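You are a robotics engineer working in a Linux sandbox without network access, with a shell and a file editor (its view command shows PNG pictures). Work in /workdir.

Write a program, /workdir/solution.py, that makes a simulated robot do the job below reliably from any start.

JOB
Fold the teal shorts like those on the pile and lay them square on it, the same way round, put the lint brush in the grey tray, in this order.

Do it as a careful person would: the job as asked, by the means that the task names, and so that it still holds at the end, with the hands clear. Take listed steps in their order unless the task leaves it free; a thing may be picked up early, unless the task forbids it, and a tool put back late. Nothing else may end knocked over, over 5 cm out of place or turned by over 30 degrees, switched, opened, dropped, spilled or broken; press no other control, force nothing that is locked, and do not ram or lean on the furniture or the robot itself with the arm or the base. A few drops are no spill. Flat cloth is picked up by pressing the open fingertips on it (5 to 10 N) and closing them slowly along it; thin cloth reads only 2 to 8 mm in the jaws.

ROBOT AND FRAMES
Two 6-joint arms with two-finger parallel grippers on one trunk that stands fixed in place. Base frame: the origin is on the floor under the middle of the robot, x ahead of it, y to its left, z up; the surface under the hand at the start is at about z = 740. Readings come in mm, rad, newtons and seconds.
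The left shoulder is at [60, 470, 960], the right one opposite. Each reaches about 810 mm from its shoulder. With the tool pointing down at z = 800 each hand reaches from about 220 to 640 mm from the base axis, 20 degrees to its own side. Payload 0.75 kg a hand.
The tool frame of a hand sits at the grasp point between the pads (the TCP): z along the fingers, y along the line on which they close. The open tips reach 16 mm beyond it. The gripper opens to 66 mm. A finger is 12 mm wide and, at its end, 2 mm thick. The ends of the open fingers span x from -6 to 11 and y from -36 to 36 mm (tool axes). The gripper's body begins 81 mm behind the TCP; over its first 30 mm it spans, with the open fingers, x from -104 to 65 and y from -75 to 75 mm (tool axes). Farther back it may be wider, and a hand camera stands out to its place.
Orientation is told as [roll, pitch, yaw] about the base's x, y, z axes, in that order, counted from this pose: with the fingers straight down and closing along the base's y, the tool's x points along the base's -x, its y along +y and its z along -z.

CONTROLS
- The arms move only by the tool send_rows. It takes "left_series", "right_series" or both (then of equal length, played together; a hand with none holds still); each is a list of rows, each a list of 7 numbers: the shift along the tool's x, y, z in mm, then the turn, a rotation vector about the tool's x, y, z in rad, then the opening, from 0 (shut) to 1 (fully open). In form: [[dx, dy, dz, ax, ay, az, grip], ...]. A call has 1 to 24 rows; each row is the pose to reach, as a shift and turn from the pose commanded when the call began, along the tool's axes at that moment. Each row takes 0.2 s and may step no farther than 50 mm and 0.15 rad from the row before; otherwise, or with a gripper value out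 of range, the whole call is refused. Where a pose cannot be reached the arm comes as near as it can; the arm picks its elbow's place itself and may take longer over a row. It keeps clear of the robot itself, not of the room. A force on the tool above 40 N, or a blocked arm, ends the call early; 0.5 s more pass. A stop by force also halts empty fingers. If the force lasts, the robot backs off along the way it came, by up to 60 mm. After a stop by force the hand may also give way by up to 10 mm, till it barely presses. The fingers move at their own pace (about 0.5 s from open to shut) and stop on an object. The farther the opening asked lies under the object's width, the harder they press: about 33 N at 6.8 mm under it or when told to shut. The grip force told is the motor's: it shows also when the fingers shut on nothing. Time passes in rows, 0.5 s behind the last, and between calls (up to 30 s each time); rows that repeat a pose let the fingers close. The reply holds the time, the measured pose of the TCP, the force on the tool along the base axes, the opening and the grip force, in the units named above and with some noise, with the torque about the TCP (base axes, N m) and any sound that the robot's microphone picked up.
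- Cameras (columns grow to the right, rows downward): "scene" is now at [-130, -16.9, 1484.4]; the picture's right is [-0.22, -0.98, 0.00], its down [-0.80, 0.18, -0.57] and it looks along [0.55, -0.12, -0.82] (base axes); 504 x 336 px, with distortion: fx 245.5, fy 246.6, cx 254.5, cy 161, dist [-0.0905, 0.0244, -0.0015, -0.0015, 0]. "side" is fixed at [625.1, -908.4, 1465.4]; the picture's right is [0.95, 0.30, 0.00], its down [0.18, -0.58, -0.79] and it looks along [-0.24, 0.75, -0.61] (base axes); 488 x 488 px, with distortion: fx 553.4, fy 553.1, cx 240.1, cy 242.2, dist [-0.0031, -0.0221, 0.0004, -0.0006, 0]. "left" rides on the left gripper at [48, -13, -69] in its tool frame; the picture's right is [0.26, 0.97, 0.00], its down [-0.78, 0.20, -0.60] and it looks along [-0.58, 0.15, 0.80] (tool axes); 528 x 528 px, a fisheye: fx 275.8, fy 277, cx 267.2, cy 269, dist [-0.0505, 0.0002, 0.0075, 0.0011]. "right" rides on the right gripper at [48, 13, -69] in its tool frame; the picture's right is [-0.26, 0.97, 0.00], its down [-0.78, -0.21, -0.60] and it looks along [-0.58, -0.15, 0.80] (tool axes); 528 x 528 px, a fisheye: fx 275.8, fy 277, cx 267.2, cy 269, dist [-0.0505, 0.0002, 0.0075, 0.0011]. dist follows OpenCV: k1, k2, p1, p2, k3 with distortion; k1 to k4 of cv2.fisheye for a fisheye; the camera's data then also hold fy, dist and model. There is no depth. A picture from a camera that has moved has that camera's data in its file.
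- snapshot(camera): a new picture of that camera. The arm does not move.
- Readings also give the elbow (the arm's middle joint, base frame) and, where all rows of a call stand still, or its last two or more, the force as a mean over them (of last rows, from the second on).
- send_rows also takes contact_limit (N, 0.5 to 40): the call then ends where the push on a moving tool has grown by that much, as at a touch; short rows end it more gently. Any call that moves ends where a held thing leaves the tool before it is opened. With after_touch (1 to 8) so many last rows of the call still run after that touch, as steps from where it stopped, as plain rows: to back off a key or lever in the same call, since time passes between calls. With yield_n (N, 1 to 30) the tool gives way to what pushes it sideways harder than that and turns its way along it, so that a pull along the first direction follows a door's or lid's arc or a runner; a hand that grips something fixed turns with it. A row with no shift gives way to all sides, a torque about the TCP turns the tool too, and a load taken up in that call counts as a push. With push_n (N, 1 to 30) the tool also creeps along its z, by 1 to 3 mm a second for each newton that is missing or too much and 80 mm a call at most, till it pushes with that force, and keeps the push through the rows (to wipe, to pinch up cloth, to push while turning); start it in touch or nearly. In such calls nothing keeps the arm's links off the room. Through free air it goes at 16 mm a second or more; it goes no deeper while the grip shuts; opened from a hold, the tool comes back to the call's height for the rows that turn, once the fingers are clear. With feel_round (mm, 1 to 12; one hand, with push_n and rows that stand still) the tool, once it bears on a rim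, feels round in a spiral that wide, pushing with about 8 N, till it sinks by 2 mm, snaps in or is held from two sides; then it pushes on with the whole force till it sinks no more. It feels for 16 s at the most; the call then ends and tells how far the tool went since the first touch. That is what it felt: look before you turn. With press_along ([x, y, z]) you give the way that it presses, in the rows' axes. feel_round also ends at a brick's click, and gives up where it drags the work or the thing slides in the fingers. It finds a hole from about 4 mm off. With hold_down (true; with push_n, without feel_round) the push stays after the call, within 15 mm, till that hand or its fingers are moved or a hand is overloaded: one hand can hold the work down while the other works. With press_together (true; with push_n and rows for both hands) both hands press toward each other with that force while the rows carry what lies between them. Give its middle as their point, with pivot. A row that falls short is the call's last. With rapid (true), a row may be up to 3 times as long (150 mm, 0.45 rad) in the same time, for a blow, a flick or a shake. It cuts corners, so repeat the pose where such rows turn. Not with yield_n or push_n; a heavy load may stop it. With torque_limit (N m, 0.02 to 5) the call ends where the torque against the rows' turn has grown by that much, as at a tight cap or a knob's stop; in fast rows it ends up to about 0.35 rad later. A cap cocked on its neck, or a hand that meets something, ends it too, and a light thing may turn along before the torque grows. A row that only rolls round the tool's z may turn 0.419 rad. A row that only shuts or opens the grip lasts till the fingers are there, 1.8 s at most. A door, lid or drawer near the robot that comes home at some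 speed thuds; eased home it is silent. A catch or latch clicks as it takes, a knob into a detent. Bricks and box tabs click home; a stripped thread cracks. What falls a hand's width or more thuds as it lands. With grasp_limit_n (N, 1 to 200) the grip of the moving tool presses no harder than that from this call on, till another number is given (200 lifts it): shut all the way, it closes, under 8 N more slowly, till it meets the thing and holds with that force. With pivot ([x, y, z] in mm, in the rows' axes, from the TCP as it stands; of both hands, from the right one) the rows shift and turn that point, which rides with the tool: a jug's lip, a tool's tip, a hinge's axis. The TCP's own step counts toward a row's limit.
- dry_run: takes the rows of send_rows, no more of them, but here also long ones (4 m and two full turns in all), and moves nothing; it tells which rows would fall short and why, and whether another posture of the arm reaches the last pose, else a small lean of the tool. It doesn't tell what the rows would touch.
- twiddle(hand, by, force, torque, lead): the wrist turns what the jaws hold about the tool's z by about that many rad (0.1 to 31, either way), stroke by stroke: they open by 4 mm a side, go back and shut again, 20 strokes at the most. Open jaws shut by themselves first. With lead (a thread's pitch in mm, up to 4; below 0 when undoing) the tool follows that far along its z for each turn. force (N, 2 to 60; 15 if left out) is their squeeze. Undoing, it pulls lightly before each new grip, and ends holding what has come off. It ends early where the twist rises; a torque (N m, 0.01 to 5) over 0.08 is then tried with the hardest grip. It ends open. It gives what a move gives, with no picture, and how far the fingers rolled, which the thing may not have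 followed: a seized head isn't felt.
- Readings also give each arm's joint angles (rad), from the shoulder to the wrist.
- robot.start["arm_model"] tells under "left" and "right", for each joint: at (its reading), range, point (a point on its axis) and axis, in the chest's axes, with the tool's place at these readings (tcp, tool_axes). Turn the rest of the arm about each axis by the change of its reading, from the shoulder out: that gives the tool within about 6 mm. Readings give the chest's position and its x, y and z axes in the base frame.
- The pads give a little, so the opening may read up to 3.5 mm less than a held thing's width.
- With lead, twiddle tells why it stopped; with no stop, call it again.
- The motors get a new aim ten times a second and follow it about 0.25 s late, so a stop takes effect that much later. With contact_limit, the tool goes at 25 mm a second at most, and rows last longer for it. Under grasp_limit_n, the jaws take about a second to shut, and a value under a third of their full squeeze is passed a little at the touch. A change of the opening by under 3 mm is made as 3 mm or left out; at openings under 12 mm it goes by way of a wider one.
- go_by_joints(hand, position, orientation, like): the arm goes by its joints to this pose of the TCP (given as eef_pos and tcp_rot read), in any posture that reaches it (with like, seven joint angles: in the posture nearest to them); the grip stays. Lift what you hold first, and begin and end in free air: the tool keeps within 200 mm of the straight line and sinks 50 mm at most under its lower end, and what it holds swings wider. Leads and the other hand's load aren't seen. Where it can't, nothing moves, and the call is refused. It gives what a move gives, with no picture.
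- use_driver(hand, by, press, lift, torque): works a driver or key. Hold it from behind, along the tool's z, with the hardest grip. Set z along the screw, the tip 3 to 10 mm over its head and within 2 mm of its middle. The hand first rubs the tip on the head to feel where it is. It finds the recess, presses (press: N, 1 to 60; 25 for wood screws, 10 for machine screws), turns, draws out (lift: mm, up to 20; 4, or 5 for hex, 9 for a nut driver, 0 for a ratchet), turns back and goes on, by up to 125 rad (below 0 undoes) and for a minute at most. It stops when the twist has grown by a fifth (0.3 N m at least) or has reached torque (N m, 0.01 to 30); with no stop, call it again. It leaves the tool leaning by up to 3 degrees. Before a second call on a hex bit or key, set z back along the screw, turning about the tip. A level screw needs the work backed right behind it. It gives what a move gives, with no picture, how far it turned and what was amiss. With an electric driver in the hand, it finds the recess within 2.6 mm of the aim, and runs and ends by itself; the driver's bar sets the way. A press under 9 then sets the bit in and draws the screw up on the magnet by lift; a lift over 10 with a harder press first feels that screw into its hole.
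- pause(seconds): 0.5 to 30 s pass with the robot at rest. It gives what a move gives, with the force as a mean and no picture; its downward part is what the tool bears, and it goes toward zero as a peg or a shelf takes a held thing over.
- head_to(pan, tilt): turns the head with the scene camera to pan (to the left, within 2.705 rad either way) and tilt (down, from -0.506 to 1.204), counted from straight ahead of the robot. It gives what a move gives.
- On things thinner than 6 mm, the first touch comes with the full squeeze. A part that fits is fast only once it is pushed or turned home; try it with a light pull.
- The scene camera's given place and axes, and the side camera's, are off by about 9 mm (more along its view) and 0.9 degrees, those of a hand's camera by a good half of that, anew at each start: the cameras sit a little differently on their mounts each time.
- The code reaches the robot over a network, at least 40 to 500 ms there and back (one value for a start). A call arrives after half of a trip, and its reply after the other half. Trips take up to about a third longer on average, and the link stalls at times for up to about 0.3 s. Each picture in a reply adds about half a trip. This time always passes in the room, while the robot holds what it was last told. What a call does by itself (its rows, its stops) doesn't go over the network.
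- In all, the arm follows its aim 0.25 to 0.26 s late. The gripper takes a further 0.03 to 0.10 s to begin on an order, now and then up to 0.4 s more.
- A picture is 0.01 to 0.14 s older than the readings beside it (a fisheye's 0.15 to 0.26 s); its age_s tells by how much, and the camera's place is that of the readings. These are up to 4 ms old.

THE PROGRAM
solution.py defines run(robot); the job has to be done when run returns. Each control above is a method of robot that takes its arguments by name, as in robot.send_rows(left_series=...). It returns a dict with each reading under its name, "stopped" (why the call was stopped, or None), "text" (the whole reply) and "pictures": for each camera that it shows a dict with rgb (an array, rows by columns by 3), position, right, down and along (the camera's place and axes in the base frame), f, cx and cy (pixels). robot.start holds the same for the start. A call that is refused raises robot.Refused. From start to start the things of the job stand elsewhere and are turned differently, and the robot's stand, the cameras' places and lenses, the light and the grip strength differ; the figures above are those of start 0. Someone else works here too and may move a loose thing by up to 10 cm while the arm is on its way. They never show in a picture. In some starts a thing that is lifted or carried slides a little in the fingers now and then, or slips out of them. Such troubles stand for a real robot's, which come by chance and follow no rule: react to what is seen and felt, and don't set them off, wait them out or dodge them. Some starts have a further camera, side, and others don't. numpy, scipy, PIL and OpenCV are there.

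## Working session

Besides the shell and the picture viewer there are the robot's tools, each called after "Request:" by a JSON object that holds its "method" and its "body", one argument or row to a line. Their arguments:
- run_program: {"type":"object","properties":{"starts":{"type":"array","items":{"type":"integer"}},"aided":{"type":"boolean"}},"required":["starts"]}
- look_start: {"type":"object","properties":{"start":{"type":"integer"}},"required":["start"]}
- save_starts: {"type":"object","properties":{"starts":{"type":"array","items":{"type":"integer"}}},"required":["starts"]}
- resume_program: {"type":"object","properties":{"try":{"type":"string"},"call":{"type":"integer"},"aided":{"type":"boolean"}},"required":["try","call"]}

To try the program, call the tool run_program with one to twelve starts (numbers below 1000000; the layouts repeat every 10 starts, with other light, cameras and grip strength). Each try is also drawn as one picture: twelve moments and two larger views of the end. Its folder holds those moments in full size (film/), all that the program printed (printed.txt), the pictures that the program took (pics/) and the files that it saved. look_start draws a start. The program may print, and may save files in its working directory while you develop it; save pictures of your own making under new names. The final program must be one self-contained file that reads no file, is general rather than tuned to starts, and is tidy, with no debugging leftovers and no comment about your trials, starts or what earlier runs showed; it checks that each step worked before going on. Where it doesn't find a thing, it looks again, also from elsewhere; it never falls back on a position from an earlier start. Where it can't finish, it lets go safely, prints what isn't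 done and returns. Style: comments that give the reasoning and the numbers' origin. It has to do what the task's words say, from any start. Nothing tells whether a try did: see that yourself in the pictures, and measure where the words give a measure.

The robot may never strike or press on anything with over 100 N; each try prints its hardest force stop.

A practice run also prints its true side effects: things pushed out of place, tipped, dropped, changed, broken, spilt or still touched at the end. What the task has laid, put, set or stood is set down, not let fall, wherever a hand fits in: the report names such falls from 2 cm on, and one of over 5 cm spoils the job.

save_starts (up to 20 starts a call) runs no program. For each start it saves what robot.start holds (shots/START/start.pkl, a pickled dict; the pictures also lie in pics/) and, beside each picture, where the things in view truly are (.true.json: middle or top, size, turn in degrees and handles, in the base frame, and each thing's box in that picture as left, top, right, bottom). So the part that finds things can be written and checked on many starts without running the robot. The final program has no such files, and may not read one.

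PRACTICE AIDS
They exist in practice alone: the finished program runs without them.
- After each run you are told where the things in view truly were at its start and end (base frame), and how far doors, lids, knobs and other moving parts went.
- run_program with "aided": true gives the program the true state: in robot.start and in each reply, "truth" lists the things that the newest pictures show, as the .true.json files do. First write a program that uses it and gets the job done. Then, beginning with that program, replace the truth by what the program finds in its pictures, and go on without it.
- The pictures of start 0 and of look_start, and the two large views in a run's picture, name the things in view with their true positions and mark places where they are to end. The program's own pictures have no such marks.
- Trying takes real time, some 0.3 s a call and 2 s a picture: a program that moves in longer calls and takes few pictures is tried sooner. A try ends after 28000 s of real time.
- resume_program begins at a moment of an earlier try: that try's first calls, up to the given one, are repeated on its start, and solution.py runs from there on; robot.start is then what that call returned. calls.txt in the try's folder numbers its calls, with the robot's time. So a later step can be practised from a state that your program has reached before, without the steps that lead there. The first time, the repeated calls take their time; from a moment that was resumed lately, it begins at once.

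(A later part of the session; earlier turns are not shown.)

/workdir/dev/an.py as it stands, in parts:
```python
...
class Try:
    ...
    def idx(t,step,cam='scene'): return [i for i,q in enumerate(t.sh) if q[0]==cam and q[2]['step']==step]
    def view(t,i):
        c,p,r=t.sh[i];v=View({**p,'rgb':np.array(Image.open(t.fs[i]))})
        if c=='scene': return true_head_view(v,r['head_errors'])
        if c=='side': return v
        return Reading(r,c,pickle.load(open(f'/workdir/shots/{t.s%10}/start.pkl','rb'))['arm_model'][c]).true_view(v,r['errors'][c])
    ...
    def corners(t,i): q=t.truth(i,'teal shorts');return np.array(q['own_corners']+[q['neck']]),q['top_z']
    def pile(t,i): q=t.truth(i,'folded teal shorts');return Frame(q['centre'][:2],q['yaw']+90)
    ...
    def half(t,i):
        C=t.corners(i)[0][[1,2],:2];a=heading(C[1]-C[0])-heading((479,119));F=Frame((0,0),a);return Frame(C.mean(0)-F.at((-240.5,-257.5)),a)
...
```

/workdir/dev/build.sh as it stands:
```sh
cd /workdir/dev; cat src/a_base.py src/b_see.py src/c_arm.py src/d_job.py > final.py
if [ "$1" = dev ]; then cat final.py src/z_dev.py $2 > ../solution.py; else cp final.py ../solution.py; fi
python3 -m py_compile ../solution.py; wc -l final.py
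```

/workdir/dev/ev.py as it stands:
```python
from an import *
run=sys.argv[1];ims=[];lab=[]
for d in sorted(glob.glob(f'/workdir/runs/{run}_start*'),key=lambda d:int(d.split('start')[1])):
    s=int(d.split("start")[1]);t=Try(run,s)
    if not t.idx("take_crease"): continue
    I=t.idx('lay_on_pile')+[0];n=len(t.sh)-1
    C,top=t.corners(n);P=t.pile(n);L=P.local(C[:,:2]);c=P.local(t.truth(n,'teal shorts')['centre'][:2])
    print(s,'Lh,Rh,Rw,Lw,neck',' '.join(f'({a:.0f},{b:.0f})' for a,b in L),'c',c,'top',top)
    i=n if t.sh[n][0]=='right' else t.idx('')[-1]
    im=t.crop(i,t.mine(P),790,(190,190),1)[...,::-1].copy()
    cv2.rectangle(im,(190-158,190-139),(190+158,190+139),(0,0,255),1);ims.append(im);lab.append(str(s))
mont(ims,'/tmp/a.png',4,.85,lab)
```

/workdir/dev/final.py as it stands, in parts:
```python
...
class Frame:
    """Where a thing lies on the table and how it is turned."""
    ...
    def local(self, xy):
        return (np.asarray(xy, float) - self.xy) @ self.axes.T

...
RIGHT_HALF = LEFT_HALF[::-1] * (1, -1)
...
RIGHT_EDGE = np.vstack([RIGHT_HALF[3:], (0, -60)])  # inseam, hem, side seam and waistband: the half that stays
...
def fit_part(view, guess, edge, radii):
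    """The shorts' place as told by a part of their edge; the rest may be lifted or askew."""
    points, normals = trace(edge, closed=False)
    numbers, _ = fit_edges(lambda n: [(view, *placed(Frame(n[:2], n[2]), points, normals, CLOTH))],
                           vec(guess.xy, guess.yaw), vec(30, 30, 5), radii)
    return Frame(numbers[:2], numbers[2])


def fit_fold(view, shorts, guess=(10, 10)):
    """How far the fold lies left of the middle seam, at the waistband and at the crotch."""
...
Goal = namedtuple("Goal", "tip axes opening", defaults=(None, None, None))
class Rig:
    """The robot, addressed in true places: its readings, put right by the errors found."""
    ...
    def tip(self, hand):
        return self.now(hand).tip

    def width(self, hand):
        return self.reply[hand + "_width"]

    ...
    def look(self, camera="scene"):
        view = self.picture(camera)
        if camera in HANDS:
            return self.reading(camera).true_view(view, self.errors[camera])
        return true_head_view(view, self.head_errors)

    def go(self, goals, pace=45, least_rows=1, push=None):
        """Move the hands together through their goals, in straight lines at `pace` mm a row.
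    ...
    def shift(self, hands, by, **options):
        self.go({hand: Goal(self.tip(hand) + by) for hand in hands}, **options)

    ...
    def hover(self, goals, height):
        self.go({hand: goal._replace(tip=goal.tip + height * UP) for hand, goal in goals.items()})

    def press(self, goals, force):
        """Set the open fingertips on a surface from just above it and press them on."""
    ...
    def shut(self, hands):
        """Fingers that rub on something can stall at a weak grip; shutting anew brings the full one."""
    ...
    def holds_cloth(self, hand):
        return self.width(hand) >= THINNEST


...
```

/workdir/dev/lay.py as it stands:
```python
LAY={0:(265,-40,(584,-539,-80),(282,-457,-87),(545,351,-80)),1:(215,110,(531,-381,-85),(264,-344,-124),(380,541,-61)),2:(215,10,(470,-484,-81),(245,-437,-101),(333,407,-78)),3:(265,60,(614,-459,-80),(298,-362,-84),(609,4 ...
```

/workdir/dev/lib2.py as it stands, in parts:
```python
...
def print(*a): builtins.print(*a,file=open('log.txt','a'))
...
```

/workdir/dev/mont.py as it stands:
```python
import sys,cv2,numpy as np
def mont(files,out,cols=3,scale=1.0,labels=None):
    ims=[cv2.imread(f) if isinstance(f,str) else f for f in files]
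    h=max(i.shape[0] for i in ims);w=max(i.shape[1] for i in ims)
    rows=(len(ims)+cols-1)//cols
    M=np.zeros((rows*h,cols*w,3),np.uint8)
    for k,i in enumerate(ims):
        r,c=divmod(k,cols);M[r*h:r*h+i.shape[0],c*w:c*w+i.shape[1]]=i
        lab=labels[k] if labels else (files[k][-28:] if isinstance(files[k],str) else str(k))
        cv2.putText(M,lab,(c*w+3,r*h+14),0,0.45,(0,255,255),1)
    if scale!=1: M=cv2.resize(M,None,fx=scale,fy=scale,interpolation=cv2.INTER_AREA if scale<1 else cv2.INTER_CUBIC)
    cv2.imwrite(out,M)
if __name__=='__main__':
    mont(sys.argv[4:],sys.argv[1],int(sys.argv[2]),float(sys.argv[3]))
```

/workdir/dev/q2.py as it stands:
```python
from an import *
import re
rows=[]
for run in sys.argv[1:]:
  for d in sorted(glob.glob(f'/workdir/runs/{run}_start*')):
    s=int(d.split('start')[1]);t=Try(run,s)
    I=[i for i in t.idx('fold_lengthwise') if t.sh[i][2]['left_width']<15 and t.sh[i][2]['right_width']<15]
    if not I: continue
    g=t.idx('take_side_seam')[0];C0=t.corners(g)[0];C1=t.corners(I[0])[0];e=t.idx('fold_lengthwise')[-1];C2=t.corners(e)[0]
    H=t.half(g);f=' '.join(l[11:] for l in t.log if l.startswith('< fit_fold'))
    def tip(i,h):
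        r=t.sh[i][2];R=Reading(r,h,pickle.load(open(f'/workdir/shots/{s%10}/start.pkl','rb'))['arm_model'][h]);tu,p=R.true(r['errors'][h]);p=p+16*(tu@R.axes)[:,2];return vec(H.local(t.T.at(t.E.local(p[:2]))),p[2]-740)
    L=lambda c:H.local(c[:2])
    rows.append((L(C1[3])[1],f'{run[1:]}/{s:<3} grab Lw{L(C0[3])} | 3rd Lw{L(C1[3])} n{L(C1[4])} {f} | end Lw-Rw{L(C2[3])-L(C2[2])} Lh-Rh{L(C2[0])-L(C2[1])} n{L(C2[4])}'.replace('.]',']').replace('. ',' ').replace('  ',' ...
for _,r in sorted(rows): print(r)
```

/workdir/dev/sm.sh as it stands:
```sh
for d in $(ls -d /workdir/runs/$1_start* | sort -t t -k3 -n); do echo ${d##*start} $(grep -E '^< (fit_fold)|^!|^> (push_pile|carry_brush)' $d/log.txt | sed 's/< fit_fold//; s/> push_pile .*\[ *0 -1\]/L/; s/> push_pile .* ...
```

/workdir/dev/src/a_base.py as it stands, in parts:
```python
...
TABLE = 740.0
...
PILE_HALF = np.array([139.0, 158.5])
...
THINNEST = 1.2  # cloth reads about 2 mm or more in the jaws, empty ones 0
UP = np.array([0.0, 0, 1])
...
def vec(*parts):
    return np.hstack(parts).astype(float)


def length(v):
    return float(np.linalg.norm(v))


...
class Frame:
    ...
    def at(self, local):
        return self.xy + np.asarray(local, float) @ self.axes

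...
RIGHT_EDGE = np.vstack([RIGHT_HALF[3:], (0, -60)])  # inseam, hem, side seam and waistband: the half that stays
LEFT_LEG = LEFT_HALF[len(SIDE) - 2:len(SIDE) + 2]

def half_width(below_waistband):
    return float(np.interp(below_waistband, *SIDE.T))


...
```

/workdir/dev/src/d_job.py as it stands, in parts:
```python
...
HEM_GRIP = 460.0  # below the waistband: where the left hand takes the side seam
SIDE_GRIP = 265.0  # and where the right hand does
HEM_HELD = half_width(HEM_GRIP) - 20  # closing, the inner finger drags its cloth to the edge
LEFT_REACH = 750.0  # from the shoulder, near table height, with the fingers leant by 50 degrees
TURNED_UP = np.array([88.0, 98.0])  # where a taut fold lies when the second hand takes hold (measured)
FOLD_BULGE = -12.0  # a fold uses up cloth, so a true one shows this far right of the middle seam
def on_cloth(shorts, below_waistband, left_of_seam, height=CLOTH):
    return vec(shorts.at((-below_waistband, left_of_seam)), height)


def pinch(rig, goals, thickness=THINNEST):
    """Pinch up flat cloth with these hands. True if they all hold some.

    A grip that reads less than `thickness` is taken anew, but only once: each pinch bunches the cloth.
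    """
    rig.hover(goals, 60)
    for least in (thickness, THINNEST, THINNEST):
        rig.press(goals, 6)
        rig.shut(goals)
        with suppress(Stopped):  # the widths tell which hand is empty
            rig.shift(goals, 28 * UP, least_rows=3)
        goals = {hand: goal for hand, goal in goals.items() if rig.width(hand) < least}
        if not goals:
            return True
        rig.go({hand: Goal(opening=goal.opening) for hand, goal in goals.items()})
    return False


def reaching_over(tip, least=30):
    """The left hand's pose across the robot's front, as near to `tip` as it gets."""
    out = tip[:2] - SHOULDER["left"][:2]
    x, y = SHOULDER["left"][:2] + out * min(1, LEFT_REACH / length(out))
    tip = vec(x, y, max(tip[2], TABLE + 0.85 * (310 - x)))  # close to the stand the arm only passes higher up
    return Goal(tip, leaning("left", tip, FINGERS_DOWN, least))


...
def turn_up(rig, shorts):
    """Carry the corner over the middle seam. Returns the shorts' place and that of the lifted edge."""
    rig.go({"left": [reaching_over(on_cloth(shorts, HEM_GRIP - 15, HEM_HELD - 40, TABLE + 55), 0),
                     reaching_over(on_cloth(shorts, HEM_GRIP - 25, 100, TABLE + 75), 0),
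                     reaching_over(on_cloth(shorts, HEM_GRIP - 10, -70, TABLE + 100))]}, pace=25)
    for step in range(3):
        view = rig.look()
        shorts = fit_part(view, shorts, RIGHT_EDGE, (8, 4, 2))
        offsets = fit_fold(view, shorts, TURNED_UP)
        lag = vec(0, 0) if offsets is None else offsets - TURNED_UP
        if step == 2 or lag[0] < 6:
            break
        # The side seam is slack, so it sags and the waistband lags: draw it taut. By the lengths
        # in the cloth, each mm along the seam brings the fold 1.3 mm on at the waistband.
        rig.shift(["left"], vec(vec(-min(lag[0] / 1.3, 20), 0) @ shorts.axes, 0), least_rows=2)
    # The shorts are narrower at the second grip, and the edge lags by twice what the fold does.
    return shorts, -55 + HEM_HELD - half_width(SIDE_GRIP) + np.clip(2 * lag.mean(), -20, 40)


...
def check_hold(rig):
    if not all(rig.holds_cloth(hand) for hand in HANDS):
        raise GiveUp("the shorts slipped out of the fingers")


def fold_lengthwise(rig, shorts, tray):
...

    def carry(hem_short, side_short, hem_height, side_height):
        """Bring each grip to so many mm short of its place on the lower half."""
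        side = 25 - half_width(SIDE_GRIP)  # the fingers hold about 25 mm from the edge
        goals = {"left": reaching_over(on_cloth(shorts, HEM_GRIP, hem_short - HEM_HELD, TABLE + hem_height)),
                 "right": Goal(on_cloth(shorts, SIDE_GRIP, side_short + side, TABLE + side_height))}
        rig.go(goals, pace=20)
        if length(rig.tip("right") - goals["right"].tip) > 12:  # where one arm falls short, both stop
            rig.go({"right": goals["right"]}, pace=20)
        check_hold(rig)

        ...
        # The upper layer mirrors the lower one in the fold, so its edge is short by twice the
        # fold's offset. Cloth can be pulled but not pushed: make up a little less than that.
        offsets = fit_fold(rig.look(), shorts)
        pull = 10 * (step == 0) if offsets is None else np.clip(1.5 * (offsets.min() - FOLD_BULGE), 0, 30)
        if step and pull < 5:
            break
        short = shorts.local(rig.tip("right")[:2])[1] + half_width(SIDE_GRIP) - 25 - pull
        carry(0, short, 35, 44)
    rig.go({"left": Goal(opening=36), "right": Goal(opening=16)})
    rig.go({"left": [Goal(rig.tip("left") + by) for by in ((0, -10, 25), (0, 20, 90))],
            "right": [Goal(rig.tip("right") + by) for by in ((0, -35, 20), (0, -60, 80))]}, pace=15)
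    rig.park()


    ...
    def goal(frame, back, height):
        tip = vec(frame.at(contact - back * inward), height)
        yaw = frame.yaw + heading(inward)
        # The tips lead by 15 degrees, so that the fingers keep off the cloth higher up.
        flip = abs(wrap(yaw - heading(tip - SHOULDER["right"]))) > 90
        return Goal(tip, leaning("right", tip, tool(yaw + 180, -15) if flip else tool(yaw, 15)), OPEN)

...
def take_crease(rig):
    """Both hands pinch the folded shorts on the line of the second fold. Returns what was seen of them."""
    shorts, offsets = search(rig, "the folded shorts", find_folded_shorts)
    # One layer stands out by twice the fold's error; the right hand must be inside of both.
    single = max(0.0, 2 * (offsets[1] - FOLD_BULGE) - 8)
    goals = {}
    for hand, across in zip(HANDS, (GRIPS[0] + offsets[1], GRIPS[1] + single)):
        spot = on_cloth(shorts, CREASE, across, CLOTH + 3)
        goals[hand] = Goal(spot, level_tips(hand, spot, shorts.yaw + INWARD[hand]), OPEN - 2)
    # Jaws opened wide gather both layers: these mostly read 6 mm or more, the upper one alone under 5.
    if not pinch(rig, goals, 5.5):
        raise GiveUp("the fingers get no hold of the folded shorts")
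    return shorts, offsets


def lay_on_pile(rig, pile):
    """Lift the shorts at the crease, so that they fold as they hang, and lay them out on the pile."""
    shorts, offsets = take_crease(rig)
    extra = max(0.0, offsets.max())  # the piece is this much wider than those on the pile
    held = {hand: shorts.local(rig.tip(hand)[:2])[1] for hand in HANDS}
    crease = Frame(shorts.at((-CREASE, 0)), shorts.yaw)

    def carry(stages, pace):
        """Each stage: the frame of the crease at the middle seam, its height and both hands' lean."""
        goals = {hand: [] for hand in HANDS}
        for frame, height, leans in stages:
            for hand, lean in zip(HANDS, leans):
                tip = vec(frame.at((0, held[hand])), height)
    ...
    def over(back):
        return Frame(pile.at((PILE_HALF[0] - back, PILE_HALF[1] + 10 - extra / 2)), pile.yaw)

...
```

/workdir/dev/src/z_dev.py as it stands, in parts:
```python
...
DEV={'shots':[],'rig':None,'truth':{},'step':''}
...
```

View /tmp/a.png

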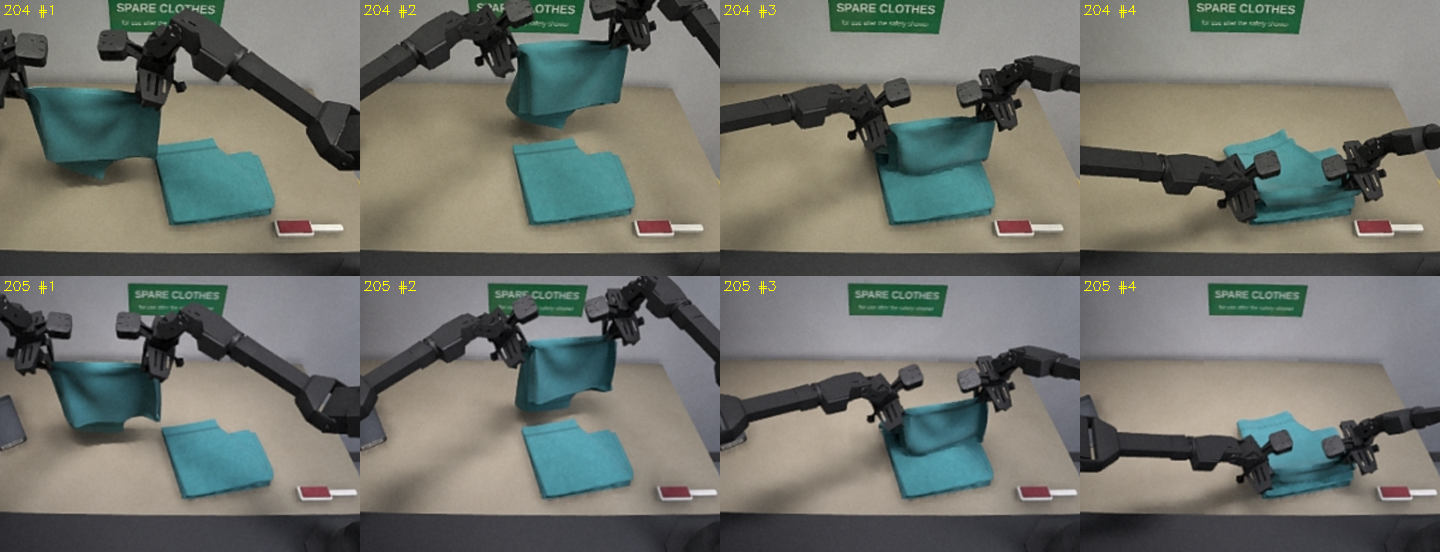

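```bash
cd /workdir/dev; cat > q7.py <<'E'
from an import *
np.set_printoptions(precision=1)
print(RIGHT_HALF)
E1=np.vstack([RIGHT_HALF[-5:],(0,-60)]);E2=np.vstack([RIGHT_HALF[-9:],(0,-60)])
rows=[]
for run in sys.argv[1:]:
  for d in sorted(glob.glob(f'/workdir/runs/{run}_start*')):
    s=int(d.split('start')[1]);t=Try(run,s)
    I=[i for i in t.idx('fold_lengthwise') if t.sh[i][2]['left_width']<15 and t.sh[i][2]['right_width']<15]
    l=[x for x in t.log if x.startswith('< turn_up')][0];e=eval(l.split('F')[1].split(')')[0]+')');S=Frame(e[:2],e[2])
    v=t.view(t.idx('turn_up')[-1]);w=t.view(I[0]);C=t.corners(I[0])[0][:,:2];H=t.half(I[0]);m=H.local(C[3])-H.local(C[2])
    o=[]
    for E in (RIGHT_EDGE,E1,E2):
        F=fit_part(v,S,E,(8,4,2));o.append(f"{fit_fold(w,F)} y{F.yaw-S.yaw:.1f}")
    rows.append((m[1],f'{s} {m}  '+' | '.join(o)))
for _,r in sorted(rows): print(r)
E
python3 q7.py 022 023
```

```text
[[-288.   -0.]
 [-294.   -8.]
 [-305.  -16.]
 [-330.  -21.]
 [-480.  -37.]
 [-480. -317.]
 [-305. -297.]
 [-285. -285.]
 [-260. -282.]
 [-220. -274.]
 [-180. -263.]
 [-140. -249.]
 [-100. -231.]
 [ -60. -210.]
 [ -40. -198.]
 [  -0. -197.]]
128 [-6.1 -5.9]  [-18.5 -14.3] y0.1 | [-14.4 -17. ] y-1.3 | [-14.6 -17.1] y-1.3
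207 [-8.1 -5.8]  [-22.9 -14. ] y-0.0 | [-14.7 -13.1] y-1.5 | [-14.6 -13.9] y-1.7
111 [-4.1 -2.9]  [-16.1 -10.8] y0.0 | [-13.7 -12.4] y-0.7 | [-13.5 -13.5] y-0.9
204 [-8.  -2.9]  [-14.1 -14.6] y0.0 | [-12.5 -16.3] y-0.7 | [-12.6 -16.2] y-0.6
209 [-2. -1.]  [-15.4 -12.3] y0.0 | [-12.5 -14.3] y-0.9 | [-12.5 -14.7] y-1.0
129 [-3.  0.]  [-15.7 -10.7] y0.0 | [-13.8 -12. ] y-0.6 | [-13.8 -12.8] y-0.8
201 [-4.   1.1]  [-15.9 -10.2] y0.0 | [-13.7 -11.8] y-0.7 | [-13.6 -12.3] y-0.8
121 [-4.   1.1]  [-15.1 -12.2] y0.0 | [-12.  -14.2] y-0.9 | [-12.  -15.1] y-1.1
208 [-6.9  3.1]  [-14.8  -8.4] y0.0 | [-12.7  -9.6] y-0.7 | [-12.7 -10.3] y-0.9
203 [-2.9  4.1]  [-16.3  -8.3] y0.0 | [-12.4  -6.8] y-0.5 | [-12.1  -8.2] y-0.8
123 [-3.9  4.1]  [-17.1  -8.9] y0.0 | [-11.6  -7. ] y-0.7 | [-11.1  -9. ] y-1.2
110 [0.9 7. ]  [-18.8 -16.1] y0.1 | [-11.3 -19.5] y-2.1 | [-11.7 -19.6] y-2.0
206 [-17.8   7.5]  [-14.3 -17.4] y0.0 | [-11.2 -19.4] y-1.1 | [-11.4 -19.6] y-1.1
113 [-1.9  8. ]  [-15.2  -7.7] y-0.0 | [-8.4 -6.9] y-1.3 | [-8.3 -8.1] y-1.5
200 [ 2.9 11. ]  [-16.3  -8.6] y0.0 | [-10.  -11.2] y-1.7 | [-10.2 -11.9] y-1.8
205 [-3.7 14.1]  [-12.5  -7.8] y0.0 | [-6.6 -6.3] y-0.8 | [-6.2 -7.8] y-1.2
140 [-7. 15.]  [-11.4 -16.1] y0.0 | [ -4.6 -19.5] y-2.1 | [ -5.1 -19.3] y-1.9
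122 [ 4.2 18.9]  [-21.  -7.] y-0.0 | [-4.9 -5.2] y-2.9 | [-5.  -6.1] y-3.0
132 [10.3 28.9]  [-11.7  -5.5] y0.0 | [ 2.4 -4.9] y-2.7 | [ 2.2 -5.6] y-2.8
120 [ 9.5 29.2]  [-10.5  -6.1] y-0.0 | [ 4.3 -5.2] y-2.7 | [ 4.1 -5.9] y-2.8
130 [15.6 36.2]  [-9.1 -4. ] y0.0 | [ 4.7 -2.1] y-2.2 | [ 5.1 -4.1] y-2.7
202 [ 9.8 36.8]  [-11.2  -6.3] y0.0 | [ 6.4 -4.3] y-2.7 | [ 6.3 -5.6] y-3.0
```

```bash
cd /workdir/dev; cp -r src src_c6; python3 - <<'E'
import re
def sub(f,a,b):
    s=open(f).read();assert s.count(a)==1,(f,a,s.count(a));open(f,'w').write(s.replace(a,b))
A='src/a_base.py';D='src/d_job.py'
sub(A,'''LEFT_LEG = ''','''BODY_EDGE = RIGHT_EDGE[4:]  # its part above the crotch
LEFT_LEG = ''')
sub(D,'TURNED_UP = np.array([88.0, 98.0])','TURNED_UP = np.array([90.0, 96.0])')
s=open(D).read()
a=s.index('def pinch(');b=s.index('def reaching_over')
s=s[:a]+'''def pinch(rig, goals, enough=None):
    """Pinch up flat cloth with these hands. True if they all hold some.

    A hand whose grip reads less than its width in `enough` tries once more for a thicker one.
    """
    rig.hover(goals, 60)
    left_to_do = goals
    for wanted in (enough or {}, {}, {}):
        rig.press(left_to_do, 6)
        rig.shut(left_to_do)
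        left_to_do = {hand: goal for hand, goal in left_to_do.items() if rig.width(hand) < wanted.get(hand, THINNEST)}
        if not left_to_do:
            break
        # Opened while they still press, the fingers spread out what they have bunched up.
        rig.go({hand: Goal(opening=goal.opening) for hand, goal in left_to_do.items()}, least_rows=4)
    with suppress(Stopped):  # the widths tell if a hand has lost hold
        rig.shift(goals, 28 * UP, least_rows=3)
    return not left_to_do and all(rig.holds_cloth(hand) for hand in goals)


'''+s[b:]
open(D,'w').write(s)
sub(D,'''lifted edge."""
    rig.go({"left": [reaching''','''lifted edge."""
    # A pull at the hem leaves the right leg askew; the fold has to fit the body.
    shorts = fit_part(rig.look(), shorts, BODY_EDGE, (8, 4, 2))
    rig.go({"left": [reaching''')
sub(D,'shorts = fit_part(view, shorts, RIGHT_EDGE, (8, 4, 2))','shorts = fit_part(view, shorts, BODY_EDGE, (8, 4, 2))')
s=open(D).read()
a=s.index('    def carry(hem_short');b=s.index('    rig.go({"left": Goal(opening=36), "right": Goal(opening=16)})')
s=s[:a]+'''    def carry(hem_short, hem_height, side, side_height):
        """Bring the hem to so many mm short of its place, and the second grip to `side`."""
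        goals = {"left": reaching_over(on_cloth(shorts, HEM_GRIP, hem_short - HEM_HELD, TABLE + hem_height)),
                 "right": Goal(vec(side, TABLE + side_height))}
        rig.go(goals, pace=20)
        if length(rig.tip("right") - goals["right"].tip) > 12:  # where one arm falls short, both stop
            rig.go({"right": goals["right"]}, pace=20)
        check_hold(rig)

    # The right fingers hold 25 mm from the edge. Lower than 44, that gripper's body would meet the pile.
    for hem_short, hem_height, side_short, side_height in ((140, 100, 140, 90), (55, 80, 55, 70), (20, 45, 30, 46)):
        carry(hem_short, hem_height, shorts.at((-SIDE_GRIP, side_short + 25 - half_width(SIDE_GRIP))), side_height)
    for step in range(4):
        # The upper layer mirrors the lower one in the fold. So the grip is short by twice the
        # fold's offset at the crotch, and too far forward by 1.8 times its slant. Cloth can be
        # pulled but not pushed: make up three quarters of that.
        offsets = fit_fold(rig.look(), shorts)
        waist, crotch = (0, 0) if offsets is None else np.maximum(offsets - FOLD_BULGE, 0)
        pull = np.clip(0.75 * vec(1.8 * (waist - crotch), 2 * crotch), 0, 25)
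        if step and length(pull) < 6:
            break
        carry(0, 35, rig.tip("right")[:2] - pull @ shorts.axes, 44)
'''+s[b:]
open(D,'w').write(s)
sub(D,'''    if not pinch(rig, goals, 5.5):''','''    # The left hand holds beside the fold, where one layer carries the other.
    if not pinch(rig, goals, {"right": 5.5}):''')
sub(D,'''    extra = max(0.0, offsets.max())  # the piece is this much wider than those on the pile
''','''    # Where the middle seam goes: a true fold ends flush with the pile, a wider piece overhangs mostly on the right.
    seam = PILE_HALF[1] - 2 - 0.75 * offsets[0]
''')
sub(D,'PILE_HALF[1] + 10 - extra / 2)','seam)')
E
cat > x_undo.py <<'E'
_pin=pinch
def pinch(rig,goals,enough=None):
    r=_pin(rig,goals,enough and {'right':99})
    if enough: rig.look()
    return r
_go=Rig.go
def _g(s,goals,**k):
    _go(s,goals,**k)
    if DEV['step']=='pinch' and k.get('least_rows')==4 and not k.get('push'): s.look()
Rig.go=_g
E
python3 - <<'E'
exec(open('/workdir/dev/src/a_base.py').read());print(BODY_EDGE)
E
sh build.sh dev x_undo.py
```

```text
[[-285. -285.]
 [-260. -282.]
 [-220. -274.]
 [-180. -263.]
 [-140. -249.]
 [-100. -231.]
 [ -60. -210.]
 [ -40. -198.]
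 [  -0. -197.]
 [   0.  -60.]]
1164 final.py
```

Request:
{"method": "run_program", "body": {
  "starts": [202,130,204,205,120,132],
  "aided": true
}}

```text
start 202: the program ran to its end; ended at 350 s after 221 calls; force stops 0; side effects: none; picture: runs/026_start202/film.png
truly, at the start (base frame, mm): teal shorts middle [453.0, 10.0, 743.0], its own corners (two of the hem, then the upper outer ends) [[215.0, 327.0, 746.0], [215.0, -307.0, 746.0], [694.0, -189.0, 747.0], [694.0, 204.0, 751.0]], the middle of its top edge [695.0, 10.0, 742.0], 100% lying open; lint brush middle [245.0, -437.0, 751.0], turned -101.0 degrees; spare tray top [333.0, 407.0, 744.0], turned -78.0 degrees; grey tray middle [333.0, 407.0, 754.0], turned -78.0 degrees
truly, at the end (base frame, mm): teal shorts middle [454.0, -466.0, 781.0], its own corners (two of the hem, then the upper outer ends) [[522.0, -624.0, 773.0], [556.0, -615.0, 781.0], [633.0, -463.0, 774.0], [609.0, -510.0, 782.0]], the middle of its top edge [582.0, -318.0, 799.0], 32% lying open; lint brush middle [346.0, 404.0, 755.0], turned -167.0 degrees; spare tray top [333.0, 407.0, 744.0], turned -78.0 degrees; grey tray middle [333.0, 407.0, 754.0], turned -78.0 degrees; folded teal shorts middle [480.0, -485.0, 764.0], turned -79.0 degrees; folded teal shorts middle [473.0, -482.0, 748.0], turned -81.0 degrees; valve block middle [10.0, 790.0, 747.0], turned 0.0 degrees

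start 130: the program ran to its end; ended at 356 s after 205 calls; force stops 0; side effects: none; picture: runs/026_start130/film.png
truly, at the start (base frame, mm): teal shorts middle [503.0, -40.0, 743.0], its own corners (two of the hem, then the upper outer ends) [[265.0, 277.0, 746.0], [265.0, -357.0, 746.0], [744.0, -239.0, 747.0], [744.0, 154.0, 751.0]], the middle of its top edge [745.0, -40.0, 742.0], 100% lying open; lint brush middle [282.0, -457.0, 751.0], turned -87.0 degrees; spare tray top [545.0, 351.0, 744.0], turned -80.0 degrees; grey tray middle [545.0, 351.0, 754.0], turned -80.0 degrees
truly, at the end (base frame, mm): teal shorts middle [547.0, -524.0, 781.0], its own corners (two of the hem, then the upper outer ends) [[616.0, -675.0, 773.0], [643.0, -687.0, 777.0], [718.0, -547.0, 774.0], [699.0, -560.0, 793.0]], the middle of its top edge [674.0, -369.0, 794.0], 32% lying open; lint brush middle [560.0, 359.0, 755.0], turned -173.0 degrees; spare tray top [544.0, 357.0, 744.0], turned -83.0 degrees; flow valve middle [60.0, 740.0, 761.0], turned 0.0 degrees; folded teal shorts middle [571.0, -536.0, 764.0], turned -79.0 degrees; folded teal shorts middle [564.0, -533.0, 748.0], turned -81.0 degrees; valve block middle [60.0, 740.0, 747.0], turned 0.0 degrees; flow valve middle [10.0, 740.0, 761.0], turned 0.0 degrees; grey tray middle [544.0, 357.0, 754.0], turned -83.0 degrees

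start 204: the program ran to its end; ended at 313 s after 210 calls; force stops 0; side effects: none; picture: runs/026_start204/film.png
truly, at the start (base frame, mm): teal shorts middle [453.0, 110.0, 743.0], its own corners (two of the hem, then the upper outer ends) [[215.0, 427.0, 746.0], [215.0, -207.0, 746.0], [694.0, -89.0, 747.0], [694.0, 304.0, 751.0]], the middle of its top edge [695.0, 110.0, 742.0], 100% lying open; lint brush middle [282.0, -419.0, 751.0], turned -90.0 degrees; spare tray top [467.0, 529.0, 744.0], turned -90.0 degrees; grey tray middle [467.0, 529.0, 754.0], turned -90.0 degrees
truly, at the end (base frame, mm): teal shorts middle [529.0, -399.0, 782.0], its own corners (two of the hem, then the upper outer ends) [[614.0, -530.0, 774.0], [635.0, -546.0, 777.0], [711.0, -403.0, 771.0], [684.0, -432.0, 791.0]], the middle of its top edge [650.0, -240.0, 796.0], 32% lying open; lint brush middle [471.0, 534.0, 755.0], turned -180.0 degrees; spare tray top [467.0, 529.0, 744.0], turned -90.0 degrees; grey tray middle [467.0, 529.0, 754.0], turned -90.0 degrees; folded teal shorts middle [554.0, -415.0, 764.0], turned -78.0 degrees; folded teal shorts middle [547.0, -412.0, 748.0], turned -80.0 degrees

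start 205: the program ran to its end; ended at 300 s after 219 calls; force stops 0; side effects: none; picture: runs/026_start205/film.png
truly, at the start (base frame, mm): teal shorts middle [503.0, 60.0, 743.0], its own corners (two of the hem, then the upper outer ends) [[265.0, 377.0, 746.0], [265.0, -257.0, 746.0], [744.0, -139.0, 747.0], [744.0, 254.0, 751.0]], the middle of its top edge [745.0, 60.0, 742.0], 100% lying open; lint brush middle [354.0, -441.0, 751.0], turned -128.0 degrees; spare tray top [560.0, 508.0, 744.0], turned -60.0 degrees
truly, at the end (base frame, mm): teal shorts middle [601.0, -428.0, 781.0], its own corners (two of the hem, then the upper outer ends) [[686.0, -585.0, 776.0], [723.0, -562.0, 777.0], [770.0, -438.0, 775.0], [759.0, -460.0, 782.0]], the middle of its top edge [721.0, -270.0, 795.0], 32% lying open; lint brush middle [568.0, 503.0, 755.0], turned -149.0 degrees; spare tray top [560.0, 508.0, 744.0], turned -60.0 degrees; grey tray middle [560.0, 508.0, 754.0], turned -60.0 degrees; valve block middle [60.0, 840.0, 747.0], turned 0.0 degrees

start 120: the program ran to its end; ended at 359 s after 246 calls; force stops 0; side effects: none; picture: runs/026_start120/film.png
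truly, at the start (base frame, mm): teal shorts middle [503.0, -40.0, 743.0], its own corners (two of the hem, then the upper outer ends) [[265.0, 277.0, 746.0], [265.0, -357.0, 746.0], [744.0, -239.0, 747.0], [744.0, 154.0, 751.0]], the middle of its top edge [745.0, -40.0, 742.0], 100% lying open; lint brush middle [282.0, -457.0, 751.0], turned -87.0 degrees; spare tray top [545.0, 351.0, 744.0], turned -80.0 degrees; grey tray middle [545.0, 351.0, 754.0], turned -80.0 degrees
truly, at the end (base frame, mm): teal shorts middle [550.0, -519.0, 781.0], its own corners (two of the hem, then the upper outer ends) [[620.0, -670.0, 773.0], [662.0, -666.0, 778.0], [718.0, -541.0, 774.0], [699.0, -558.0, 793.0]], the middle of its top edge [676.0, -365.0, 793.0], 32% lying open; lint brush middle [551.0, 353.0, 755.0], turned -171.0 degrees; spare tray top [545.0, 351.0, 744.0], turned -80.0 degrees; flow valve middle [110.0, 740.0, 761.0], turned 0.0 degrees; folded teal shorts middle [570.0, -535.0, 764.0], turned -80.0 degrees; flow valve middle [60.0, 740.0, 761.0], turned 0.0 degrees; folded teal shorts middle [564.0, -531.0, 748.0], turned -82.0 degrees; valve block middle [60.0, 740.0, 747.0], turned 0.0 degrees; flow valve middle [10.0, 740.0, 761.0], turned 0.0 degrees; red cartridge middle [120.0, 890.0, 781.0], turned 0.0 degrees; blue cartridge middle [70.0, 890.0, 781.0], turned 0.0 degrees; grey tray middle [545.0, 351.0, 754.0], turned -80.0 degrees

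start 132: the program ran to its end; ended at 318 s after 223 calls; force stops 0; side effects: none; picture: runs/026_start132/film.png
truly, at the start (base frame, mm): teal shorts middle [453.0, 10.0, 743.0], its own corners (two of the hem, then the upper outer ends) [[215.0, 327.0, 746.0], [215.0, -307.0, 746.0], [694.0, -189.0, 747.0], [694.0, 204.0, 751.0]], the middle of its top edge [695.0, 10.0, 742.0], 100% lying open; lint brush middle [245.0, -437.0, 751.0], turned -101.0 degrees; spare tray top [333.0, 407.0, 744.0], turned -78.0 degrees; grey tray middle [333.0, 407.0, 754.0], turned -78.0 degrees
truly, at the end (base frame, mm): teal shorts middle [445.0, -478.0, 781.0], its own corners (two of the hem, then the upper outer ends) [[522.0, -637.0, 773.0], [561.0, -611.0, 778.0], [612.0, -505.0, 775.0], [601.0, -526.0, 783.0]], the middle of its top edge [581.0, -331.0, 794.0], 32% lying open; lint brush middle [338.0, 404.0, 755.0], turned -167.0 degrees; spare tray top [333.0, 407.0, 744.0], turned -78.0 degrees; grey tray middle [333.0, 407.0, 754.0], turned -78.0 degrees; folded teal shorts middle [475.0, -489.0, 764.0], turned -79.0 degrees; folded teal shorts middle [468.0, -486.0, 748.0], turned -81.0 degrees; flow valve middle [60.0, 790.0, 761.0], turned 0.0 degrees; valve block middle [10.0, 790.0, 747.0], turned 0.0 degrees
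```

```bash
cd /workdir/dev && python3 ev.py 026; sh sm.sh 026; python3 q2.py 026 | sed 's/.*| end//'; for s in 202 204 132; do sed -n '/> take_crease/,/< take_crease/p' ../runs/026_start$s/log.txt | grep -E '#|\] r [14]  ' | cut -c1-125; done; cat ../runs/026*/printed.txt
```

```text
120 Lh,Rh,Rw,Lw,neck (26,-142) (68,-145) (145,-32) (123,-45) (134,149) c [-17.  19.] top 807.0
130 Lh,Rh,Rw,Lw,neck (18,-145) (42,-162) (142,-39) (121,-48) (133,144) c [-21.  16.] top 804.0
132 Lh,Rh,Rw,Lw,neck (18,-154) (61,-136) (131,-42) (117,-60) (134,135) c [-27.  17.] top 809.0
202 Lh,Rh,Rw,Lw,neck (15,-144) (50,-142) (154,-8) (122,-49) (132,144) c [-22.  24.] top 810.0
204 Lh,Rh,Rw,Lw,neck (35,-125) (52,-145) (156,-21) (124,-44) (130,151) c [-21.  21.] top 808.0
205 Lh,Rh,Rw,Lw,neck (18,-150) (60,-137) (137,-29) (121,-48) (133,145) c [-24.  24.] top 817.0
120 [101.7 98.4] [96.8 95.2] [91.9 94.6] [-15.4 -11.1] [-13.3 -24.3] [-11.3 -11.5] [-11.1 -2.9] L L N Br Bl ! set_down Stopped('stopped in ! carry_brush Stopped('stopped Bl ! carry_brush Stopped('stopped Bl l7.3/20 r8.4/21
130 [97.3 97.7] [97.2 96.5] [90.9 96.4] [-16.2 -9.3] [-17.1 -14.3] [-14.9 -6.6] [-15.4 -0.3] L L N Br Bl l7.2/25 r7.3/28
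132 [85.7 93. ] [-15.5 -17.5] [-17.9 -22.7] [ -8.9 -11.7] [-10.4 -7.3] L L Br Bl l6.8/20 r7.0/16
202 [75.5 86.9] [-21. -14.] [-19.8 -25.6] [ -6.7 -10.3] [-10.5 -5.8] L L Br Bl l6.2/22 r4.0/32
204 [87.1 99.8] [-15.2 -10.8] [-14.4 -19.7] [-10.1 -9.9] [-11.4 -2.4] L L Br N Bl l6.2/15 r8.1/12
205 [89.6 94.3] [-16.1 -7.5] [-16.6 -13.5] [-15. -7.] Br [-16.9 -4.7] L N L Br Bl l8.2/19 r8.2/15
 Lw-Rw[-16 -16] Lh-Rh[16 7] n[-12 -22]
 Lw-Rw[-10 -10] Lh-Rh[10 4] n[-9 -18]
 Lw-Rw[-16 -8] Lh-Rh[1 4] n[-11 -17]
 Lw-Rw[-10 -8] Lh-Rh[11 8] n[-4 -17]
 Lw-Rw[-9 -3] Lh-Rh[13 3] n[-12 -12]
 Lw-Rw[-5 -0] Lh-Rh[0 -3] n[-5 -11]
      [177.2] r 1  [427.3  45.  768.1] e [3.7 2.6 6.6] F [2.6 2.9 3.4] w 66.0 0.0 
      [191.8] r 1  [422.6  47.1 743.5] e [-1.   3.   0.6] F [0.3 0.1 6.9] w 8.0 23.1 
      [197.6] r 4  [426.5  45.4 743. ] e [ 3.9 -1.8 -0.5] F [-4.  -3.5  7.1] w 63.2 0.1 
   #33 SH [[230,14,768],[215,4,742],[677,109,743],[658,90,750]] n[669,282,767] top774 B(245,-437,751,-101,t0) T(333,407,12) P
      [198.8] r 1  [419.8  39.  743. ] e [ -3.7  -3.4 -18.5] F [11.8 15.  -3.6] w 63.6 0.0 
      [212.8] r 1  [426.3  53.9 743.5] e [-3.1  3.7 -0.6] F [-5.3 -4.9  7.2] w 7.2 8.3 
      [214.5] r 1  [426.9  54.9 743.7] e [0.6 1.  0.2] F [0.6 1.4 6.6] w 5.4 15.9 
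      [215.6] r 1  [426.8  54.9 743.8] e [-0.  -0.   0.1] F [1.4 2.7 5.6] w 4.0 33.0 
   #34 SH [[252,-6,765],[236,-11,742],[674,112,744],[650,85,748]] n[662,275,771] top782 B(245,-437,751,-101,t0) T(333,407,12)
      [118.0] r 1  [390.2  55.7 765.8] e [0.2 3.7 4.3] F [2.  2.5 3.1] w 66.0 0.1 
      [128.1] r 1  [391.1  57.8 746.2] e [-2.4  2.6  0.4] F [ -9.  -11.9   7.7] w 8.3 19.4 
      [129.7] r 4  [392.6  57.1 746. ] e [ 1.5 -0.7 -0.2] F [ -7.9 -11.1   8.1] w 63.7 0.1 
   #30 SH [[204,1,760],[203,-9,742],[666,119,744],[639,101,753]] n[646,293,768] top772 B(282,-419,751,-90,t0) P(445,-189,9) P
      [130.5] r 1  [386.5  50.6 745.9] e [ -3.4  -1.3 -15.6] F [3.5 5.3 0.9] w 64.2 0.1 
      [144.2] r 1  [397.3  62.  746. ] e [-0.6  2.9 -0.5] F [-0.6  0.4  7.6] w 8.3 13.2 
      [149.7] r 1  [397.2  62.1 746. ] e [-0.1  0.1 -0. ] F [0.5 1.3 8.4] w 8.3 13.5 
      [155.3] r 1  [397.2  62.3 746.1] e [0.1 0.2 0.1] F [-1.   0.   7.6] w 8.3 13.1 
      [160.8] r 1  [397.3  62.3 746.1] e [ 0. -0. -0.] F [-0.7  0.1  7.8] w 8.3 13.8 
      [166.4] r 1  [397.3  62.4 746.1] e [-0.   0.1  0. ] F [-0.4  0.7  6.7] w 8.3 13.4 
      [171.9] r 1  [397.3  62.4 746.1] e [ 0. -0. -0.] F [-1.2  0.1  7. ] w 8.3 13.5 
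      [177.5] r 1  [397.2  62.4 746.1] e [-0.1  0.1 -0. ] F [-0.6  0.1  6.6] w 8.3 13.3 
   #31 SH [[222,-10,761],[220,-19,742],[663,121,744],[634,99,754]] n[639,289,771] top787 B(282,-419,751,-90,t0) P(445,-189,9)
      [171.4] r 1  [425.8  45.5 766.5] e [4.3 2.2 5. ] F [0.8 1.  3.2] w 66.0 0.1 
      [178.2] r 1  [422.8  46.  748.5] e [2.  2.6 1.9] F [-1.8 -2.8  8.8] w 10.8 20.4 
      [180.3] r 4  [422.6  45.2 747.1] e [-0.2 -0.8 -1.3] F [-0.6 -0.3  6.6] w 63.5 0.0 
   #34 SH [[226,16,763],[215,10,742],[675,112,743],[660,97,752]] n[667,291,763] top776 B(245,-437,751,-101,t0) T(333,407,12) 
      [181.2] r 1  [418.7  42.  746.7] e [ -2.8  -1.2 -14.8] F [6.9 8.4 0.4] w 64.0 0.1 
      [192.0] r 1  [430.9  51.6 748.3] e [1.3 2.4 0.7] F [-6.  -5.4  6.4] w 7.1 17.4 
   #35 SH [[252,-2,763],[236,-4,742],[663,104,743],[647,87,751]] n[659,280,764] top788 B(245,-437,751,-101,t0) T(333,407,12) 
```

View /tmp/a.png

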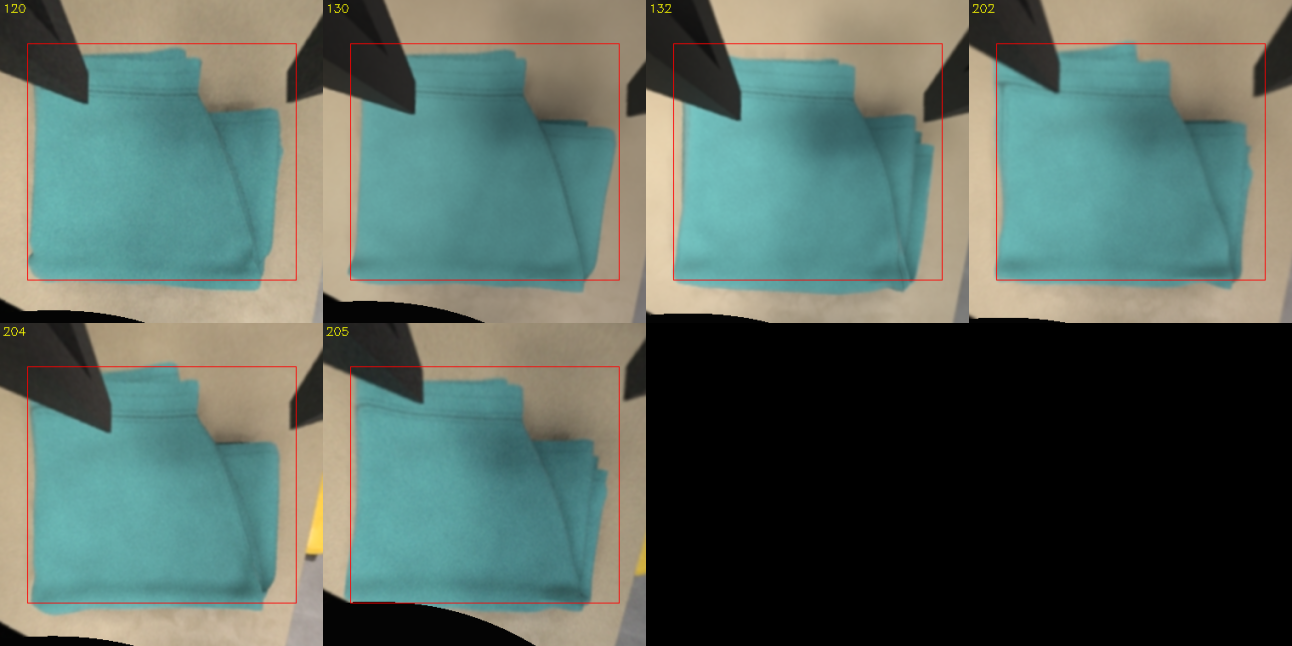

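```bash
cd /workdir/runs; sed -n '/> put_brush_in_tray/,$p' 026_start120/log.txt | grep -v -E '^ +\[.*\] [lr] 2 ' | sed 's/SH .* top[0-9]*//' | cut -c1-210 | sed -n '28,110p'
```

```text
< find_tray F(542,350,10.4)
> carry_brush  left F(339,-4,-178.4) F(542,350,-169.6) 744.0
> take_brush  left F(339,-4,-178.4) F(542,350,-169.6) 744.0
      [283.9] l 14  [330.8   5.8 862. ] e [ 12.2  10.7 -13. ] F [-6.8 12.  -0.6] w 50.4 0.1 
      [284.7] l 1  [322.8  -7.  831. ] e [ 4.2 -2.1  6. ] F [ 0.7 -1.5  2.8] w 50.4 0.0 
< find_brush F(340,-5,-180.0)
< brush_lies_at True
      [291.6] l 3  [322.8  -8.3 751.5] e [ 2.5 -2.8  6.5] F [-1.6  2.5  3.1] w 50.4 0.0 
      [293.6] l 1  [321.4  -3.6 742.8] e [-1.2  2.2 -3. ] F [0.5 1.7 4.1] w 19.1 29.1 
< take_brush (([320.3  -5.5 745. ],[[-1.  0.  0.]
 [ 0.  1.  0.]
 [ 0.  0. -1.]],50.0),([522.3 346.7 749. ],[[-1.  -0.2  0. ]
 [-0.2  1.   0. ]
 [ 0.   0.  -1. ]],50.0))
      [295.1] l 4  [318.4   0.2 801.2] e [ -1.9   5.7 -18.8] F [ 1.  -0.9 -6.4] w 19.1 28.7 
> set_down  left ([522.3 346.7 749. ],[[-1.  -0.2  0. ]
 [-0.2  1.   0. ]
 [ 0.   0.  -1. ]],50.0) 820.0
      [298.6] l 21  [380.6 101.8 825.8] e [-141.7 -244.9    5.8] F [ 1.6 -2.5  0.4] w 0.0 20.3 stopped in row 7 (left hand): the held thing left the tool; the commanded pose is now the 
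! set_down Stopped('stopped in row 7 (left hand): the held thing left the tool; the commanded pose is now the measured one')
! carry_brush Stopped('stopped in row 7 (left hand): the held thing left the tool; the commanded pose is now the measured one')
> let_go 
      [299.6] l 1  [380.6 101.8 825.7] e [ 0.   0.  -0.1] F [ 2.2 -3.2  0.8] w 50.0 0.1 
      [299.6] r 1  [ 284.5 -593.4 1006.7] e [0. 0. 0.] F [-1.5  0.5 -1.2] w 64.3 0.0 
      [302.8] l 13  [ 279.3  579.1 1008.2] e [-10.7  -8.4  -1.8] F [-4.9 -2.5 -3.3] w 65.0 0.1 
      [302.8] r 13  [ 290.7 -587.9 1008. ] e [ 0.7 -0.4 -2. ] F [ 4.5 -4.   0.6] w 64.3 0.0 
< let_go None
   #53  B(361,67,751,-153,t0) P(570,-535,10) P(564,-531,8) T(545,351,10)
< find_brush F(355,65,-151.9)
< find_tray F(541,350,10.1)
> carry_brush  left F(355,65,-151.9) F(541,350,-169.9) 744.0
> take_brush  left F(355,65,-151.9) F(541,350,-169.9) 744.0
      [308.1] l 13  [348.5  69.1 864.1] e [ 10.9  13.7 -10.9] F [-6.5  8.1 -1.4] w 49.9 0.0 
      [308.9] l 1  [339.6  52.1 828.2] e [ 2.  -3.3  3.2] F [-0.1 -1.9  3. ] w 49.9 0.0 
< find_brush F(356,62,-151.9)
< brush_lies_at True
      [314.0] l 4  [337.4  52.5 746.5] e [-0.8  0.3  1.5] F [ 1.2 -0.8  3.7] w 49.9 0.0 
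      [315.2] l 1  [336.8  52.6 745.7] e [-0.6  0.1 -0.8] F [-1.5  2.2  2.8] w 19.1 29.3 
< take_brush (([338.2  52.1 745. ],[[-0.9 -0.5  0. ]
 [-0.5  0.9  0. ]
 [ 0.   0.  -1. ]],50.0),([521.4 346.8 749. ],[[-1.  -0.2  0. ]
 [-0.2  1.   0. ]
 [ 0.   0.  -1. ]],50.0))
      [317.4] l 4  [333.9  58.4 802.7] e [ -4.3   6.3 -17.3] F [-2.5  4.7  0.2] w 0.0 22.7 stopped in row 4 (left hand): the held thing left the tool; the commanded pose is now the 
! carry_brush Stopped('stopped in row 4 (left hand): the held thing left the tool; the commanded pose is now the measured one')
> let_go 
      [318.6] l 1  [333.8  59.  802.7] e [-0.1  0.6  0.1] F [-3.7  4.6  0.1] w 50.0 0.1 
      [318.6] r 1  [ 289.9 -587.7 1008.6] e [0.  0.  0.1] F [-1.2  0.5 -1.1] w 64.3 0.1 
      [322.2] l 15  [ 275.6  580.5 1001.9] e [-14.4  -7.   -8.1] F [-5.2 -3.  -4. ] w 66.0 0.0 
      [322.2] r 15  [ 290.1 -587.3 1008.6] e [ 0.1  0.2 -1.4] F [ 3.  -1.4  1.4] w 64.3 0.1 
< let_go None
   #57  B(350,72,751,-152,t0) P(570,-535,10) P(564,-531,8) T(545,351,10)
< find_brush F(345,69,-150.6)
< find_tray F(542,350,10.2)
> carry_brush  left F(345,69,-150.6) F(542,350,-169.8) 744.0
> take_brush  left F(345,69,-150.6) F(542,350,-169.8) 744.0
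      [328.1] l 13  [344.6  72.  866. ] e [17.5 12.3 -9. ] F [-5.3  9.9 -0.8] w 49.0 0.0 
< find_brush F(345,67,-151.4)
< brush_lies_at True
      [334.1] l 4  [325.   57.3 745.3] e [-2.2 -0.3  0.3] F [ 0.8 -1.6  2.7] w 49.0 0.0 
      [335.7] l 1  [325.1  57.4 744.8] e [ 0.1  0.2 -0.5] F [ 1.4 -1.9  6.5] w 19.1 29.3 
< take_brush (([327.3  57.6 745. ],[[-0.9 -0.5  0. ]
 [-0.5  0.9  0. ]
 [ 0.   0.  -1. ]],50.0),([522.  346.8 749. ],[[-1.  -0.2  0. ]
 [-0.2  1.   0. ]
 [ 0.   0.  -1. ]],50.0))
      [337.1] l 4  [322.5  64.8 801.3] e [ -4.8   7.2 -18.7] F [ 0.  -0.2 -5.7] w 19.0 29.1 
> set_down  left ([522.  346.8 749. ],[[-1.  -0.2  0. ]
 [-0.2  1.   0. ]
 [ 0.   0.  -1. ]],50.0) 820.0
      [342.4] l 18  [513.7 340.3 827.7] e [-8.2 -6.5  7.7] F [-10.7   1.9  -1.1] w 19.0 29.2 
      [345.6] l 8  [528.6 344.7 752.5] e [ 6.6 -2.1  3.5] F [ 0.6 -0.6  2. ] w 19.0 28.8 
< set_down True
      [349.9] l 3  [511.  350.3 793.3] e [ -6.7   2.1 -13.2] F [ 0.9 -0.3 -5.2] w 36.4 0.1 
< carry_brush None
      [352.6] l 10  [ 286.8  582.6 1013.7] e [-3.2 -4.9  3.7] F [3.7 3.2 0.9] w 66.0 0.1 
   #61  B(551,353,755,-171,t0) P(570,-535,10) P(564,-531,8) T(545,351,10)
< find_brush F(548,353,-169.7)
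< find_tray F(542,350,10.4)
< put_brush_in_tray None
< find_pile F(569,-536,11.3)
      [356.0] r 6  [ 539.4 -544.  1001.7] e [-0.5 -1.7  1.7] F [-9.4  1.6 -3.9] w 64.3 0.0 
      [359.3] l 7  [ 289.4  587.8 1013.1] e [-0.6  0.3  3.1] F [0.1 0.1 1.7] w 66.0 0.0 
```

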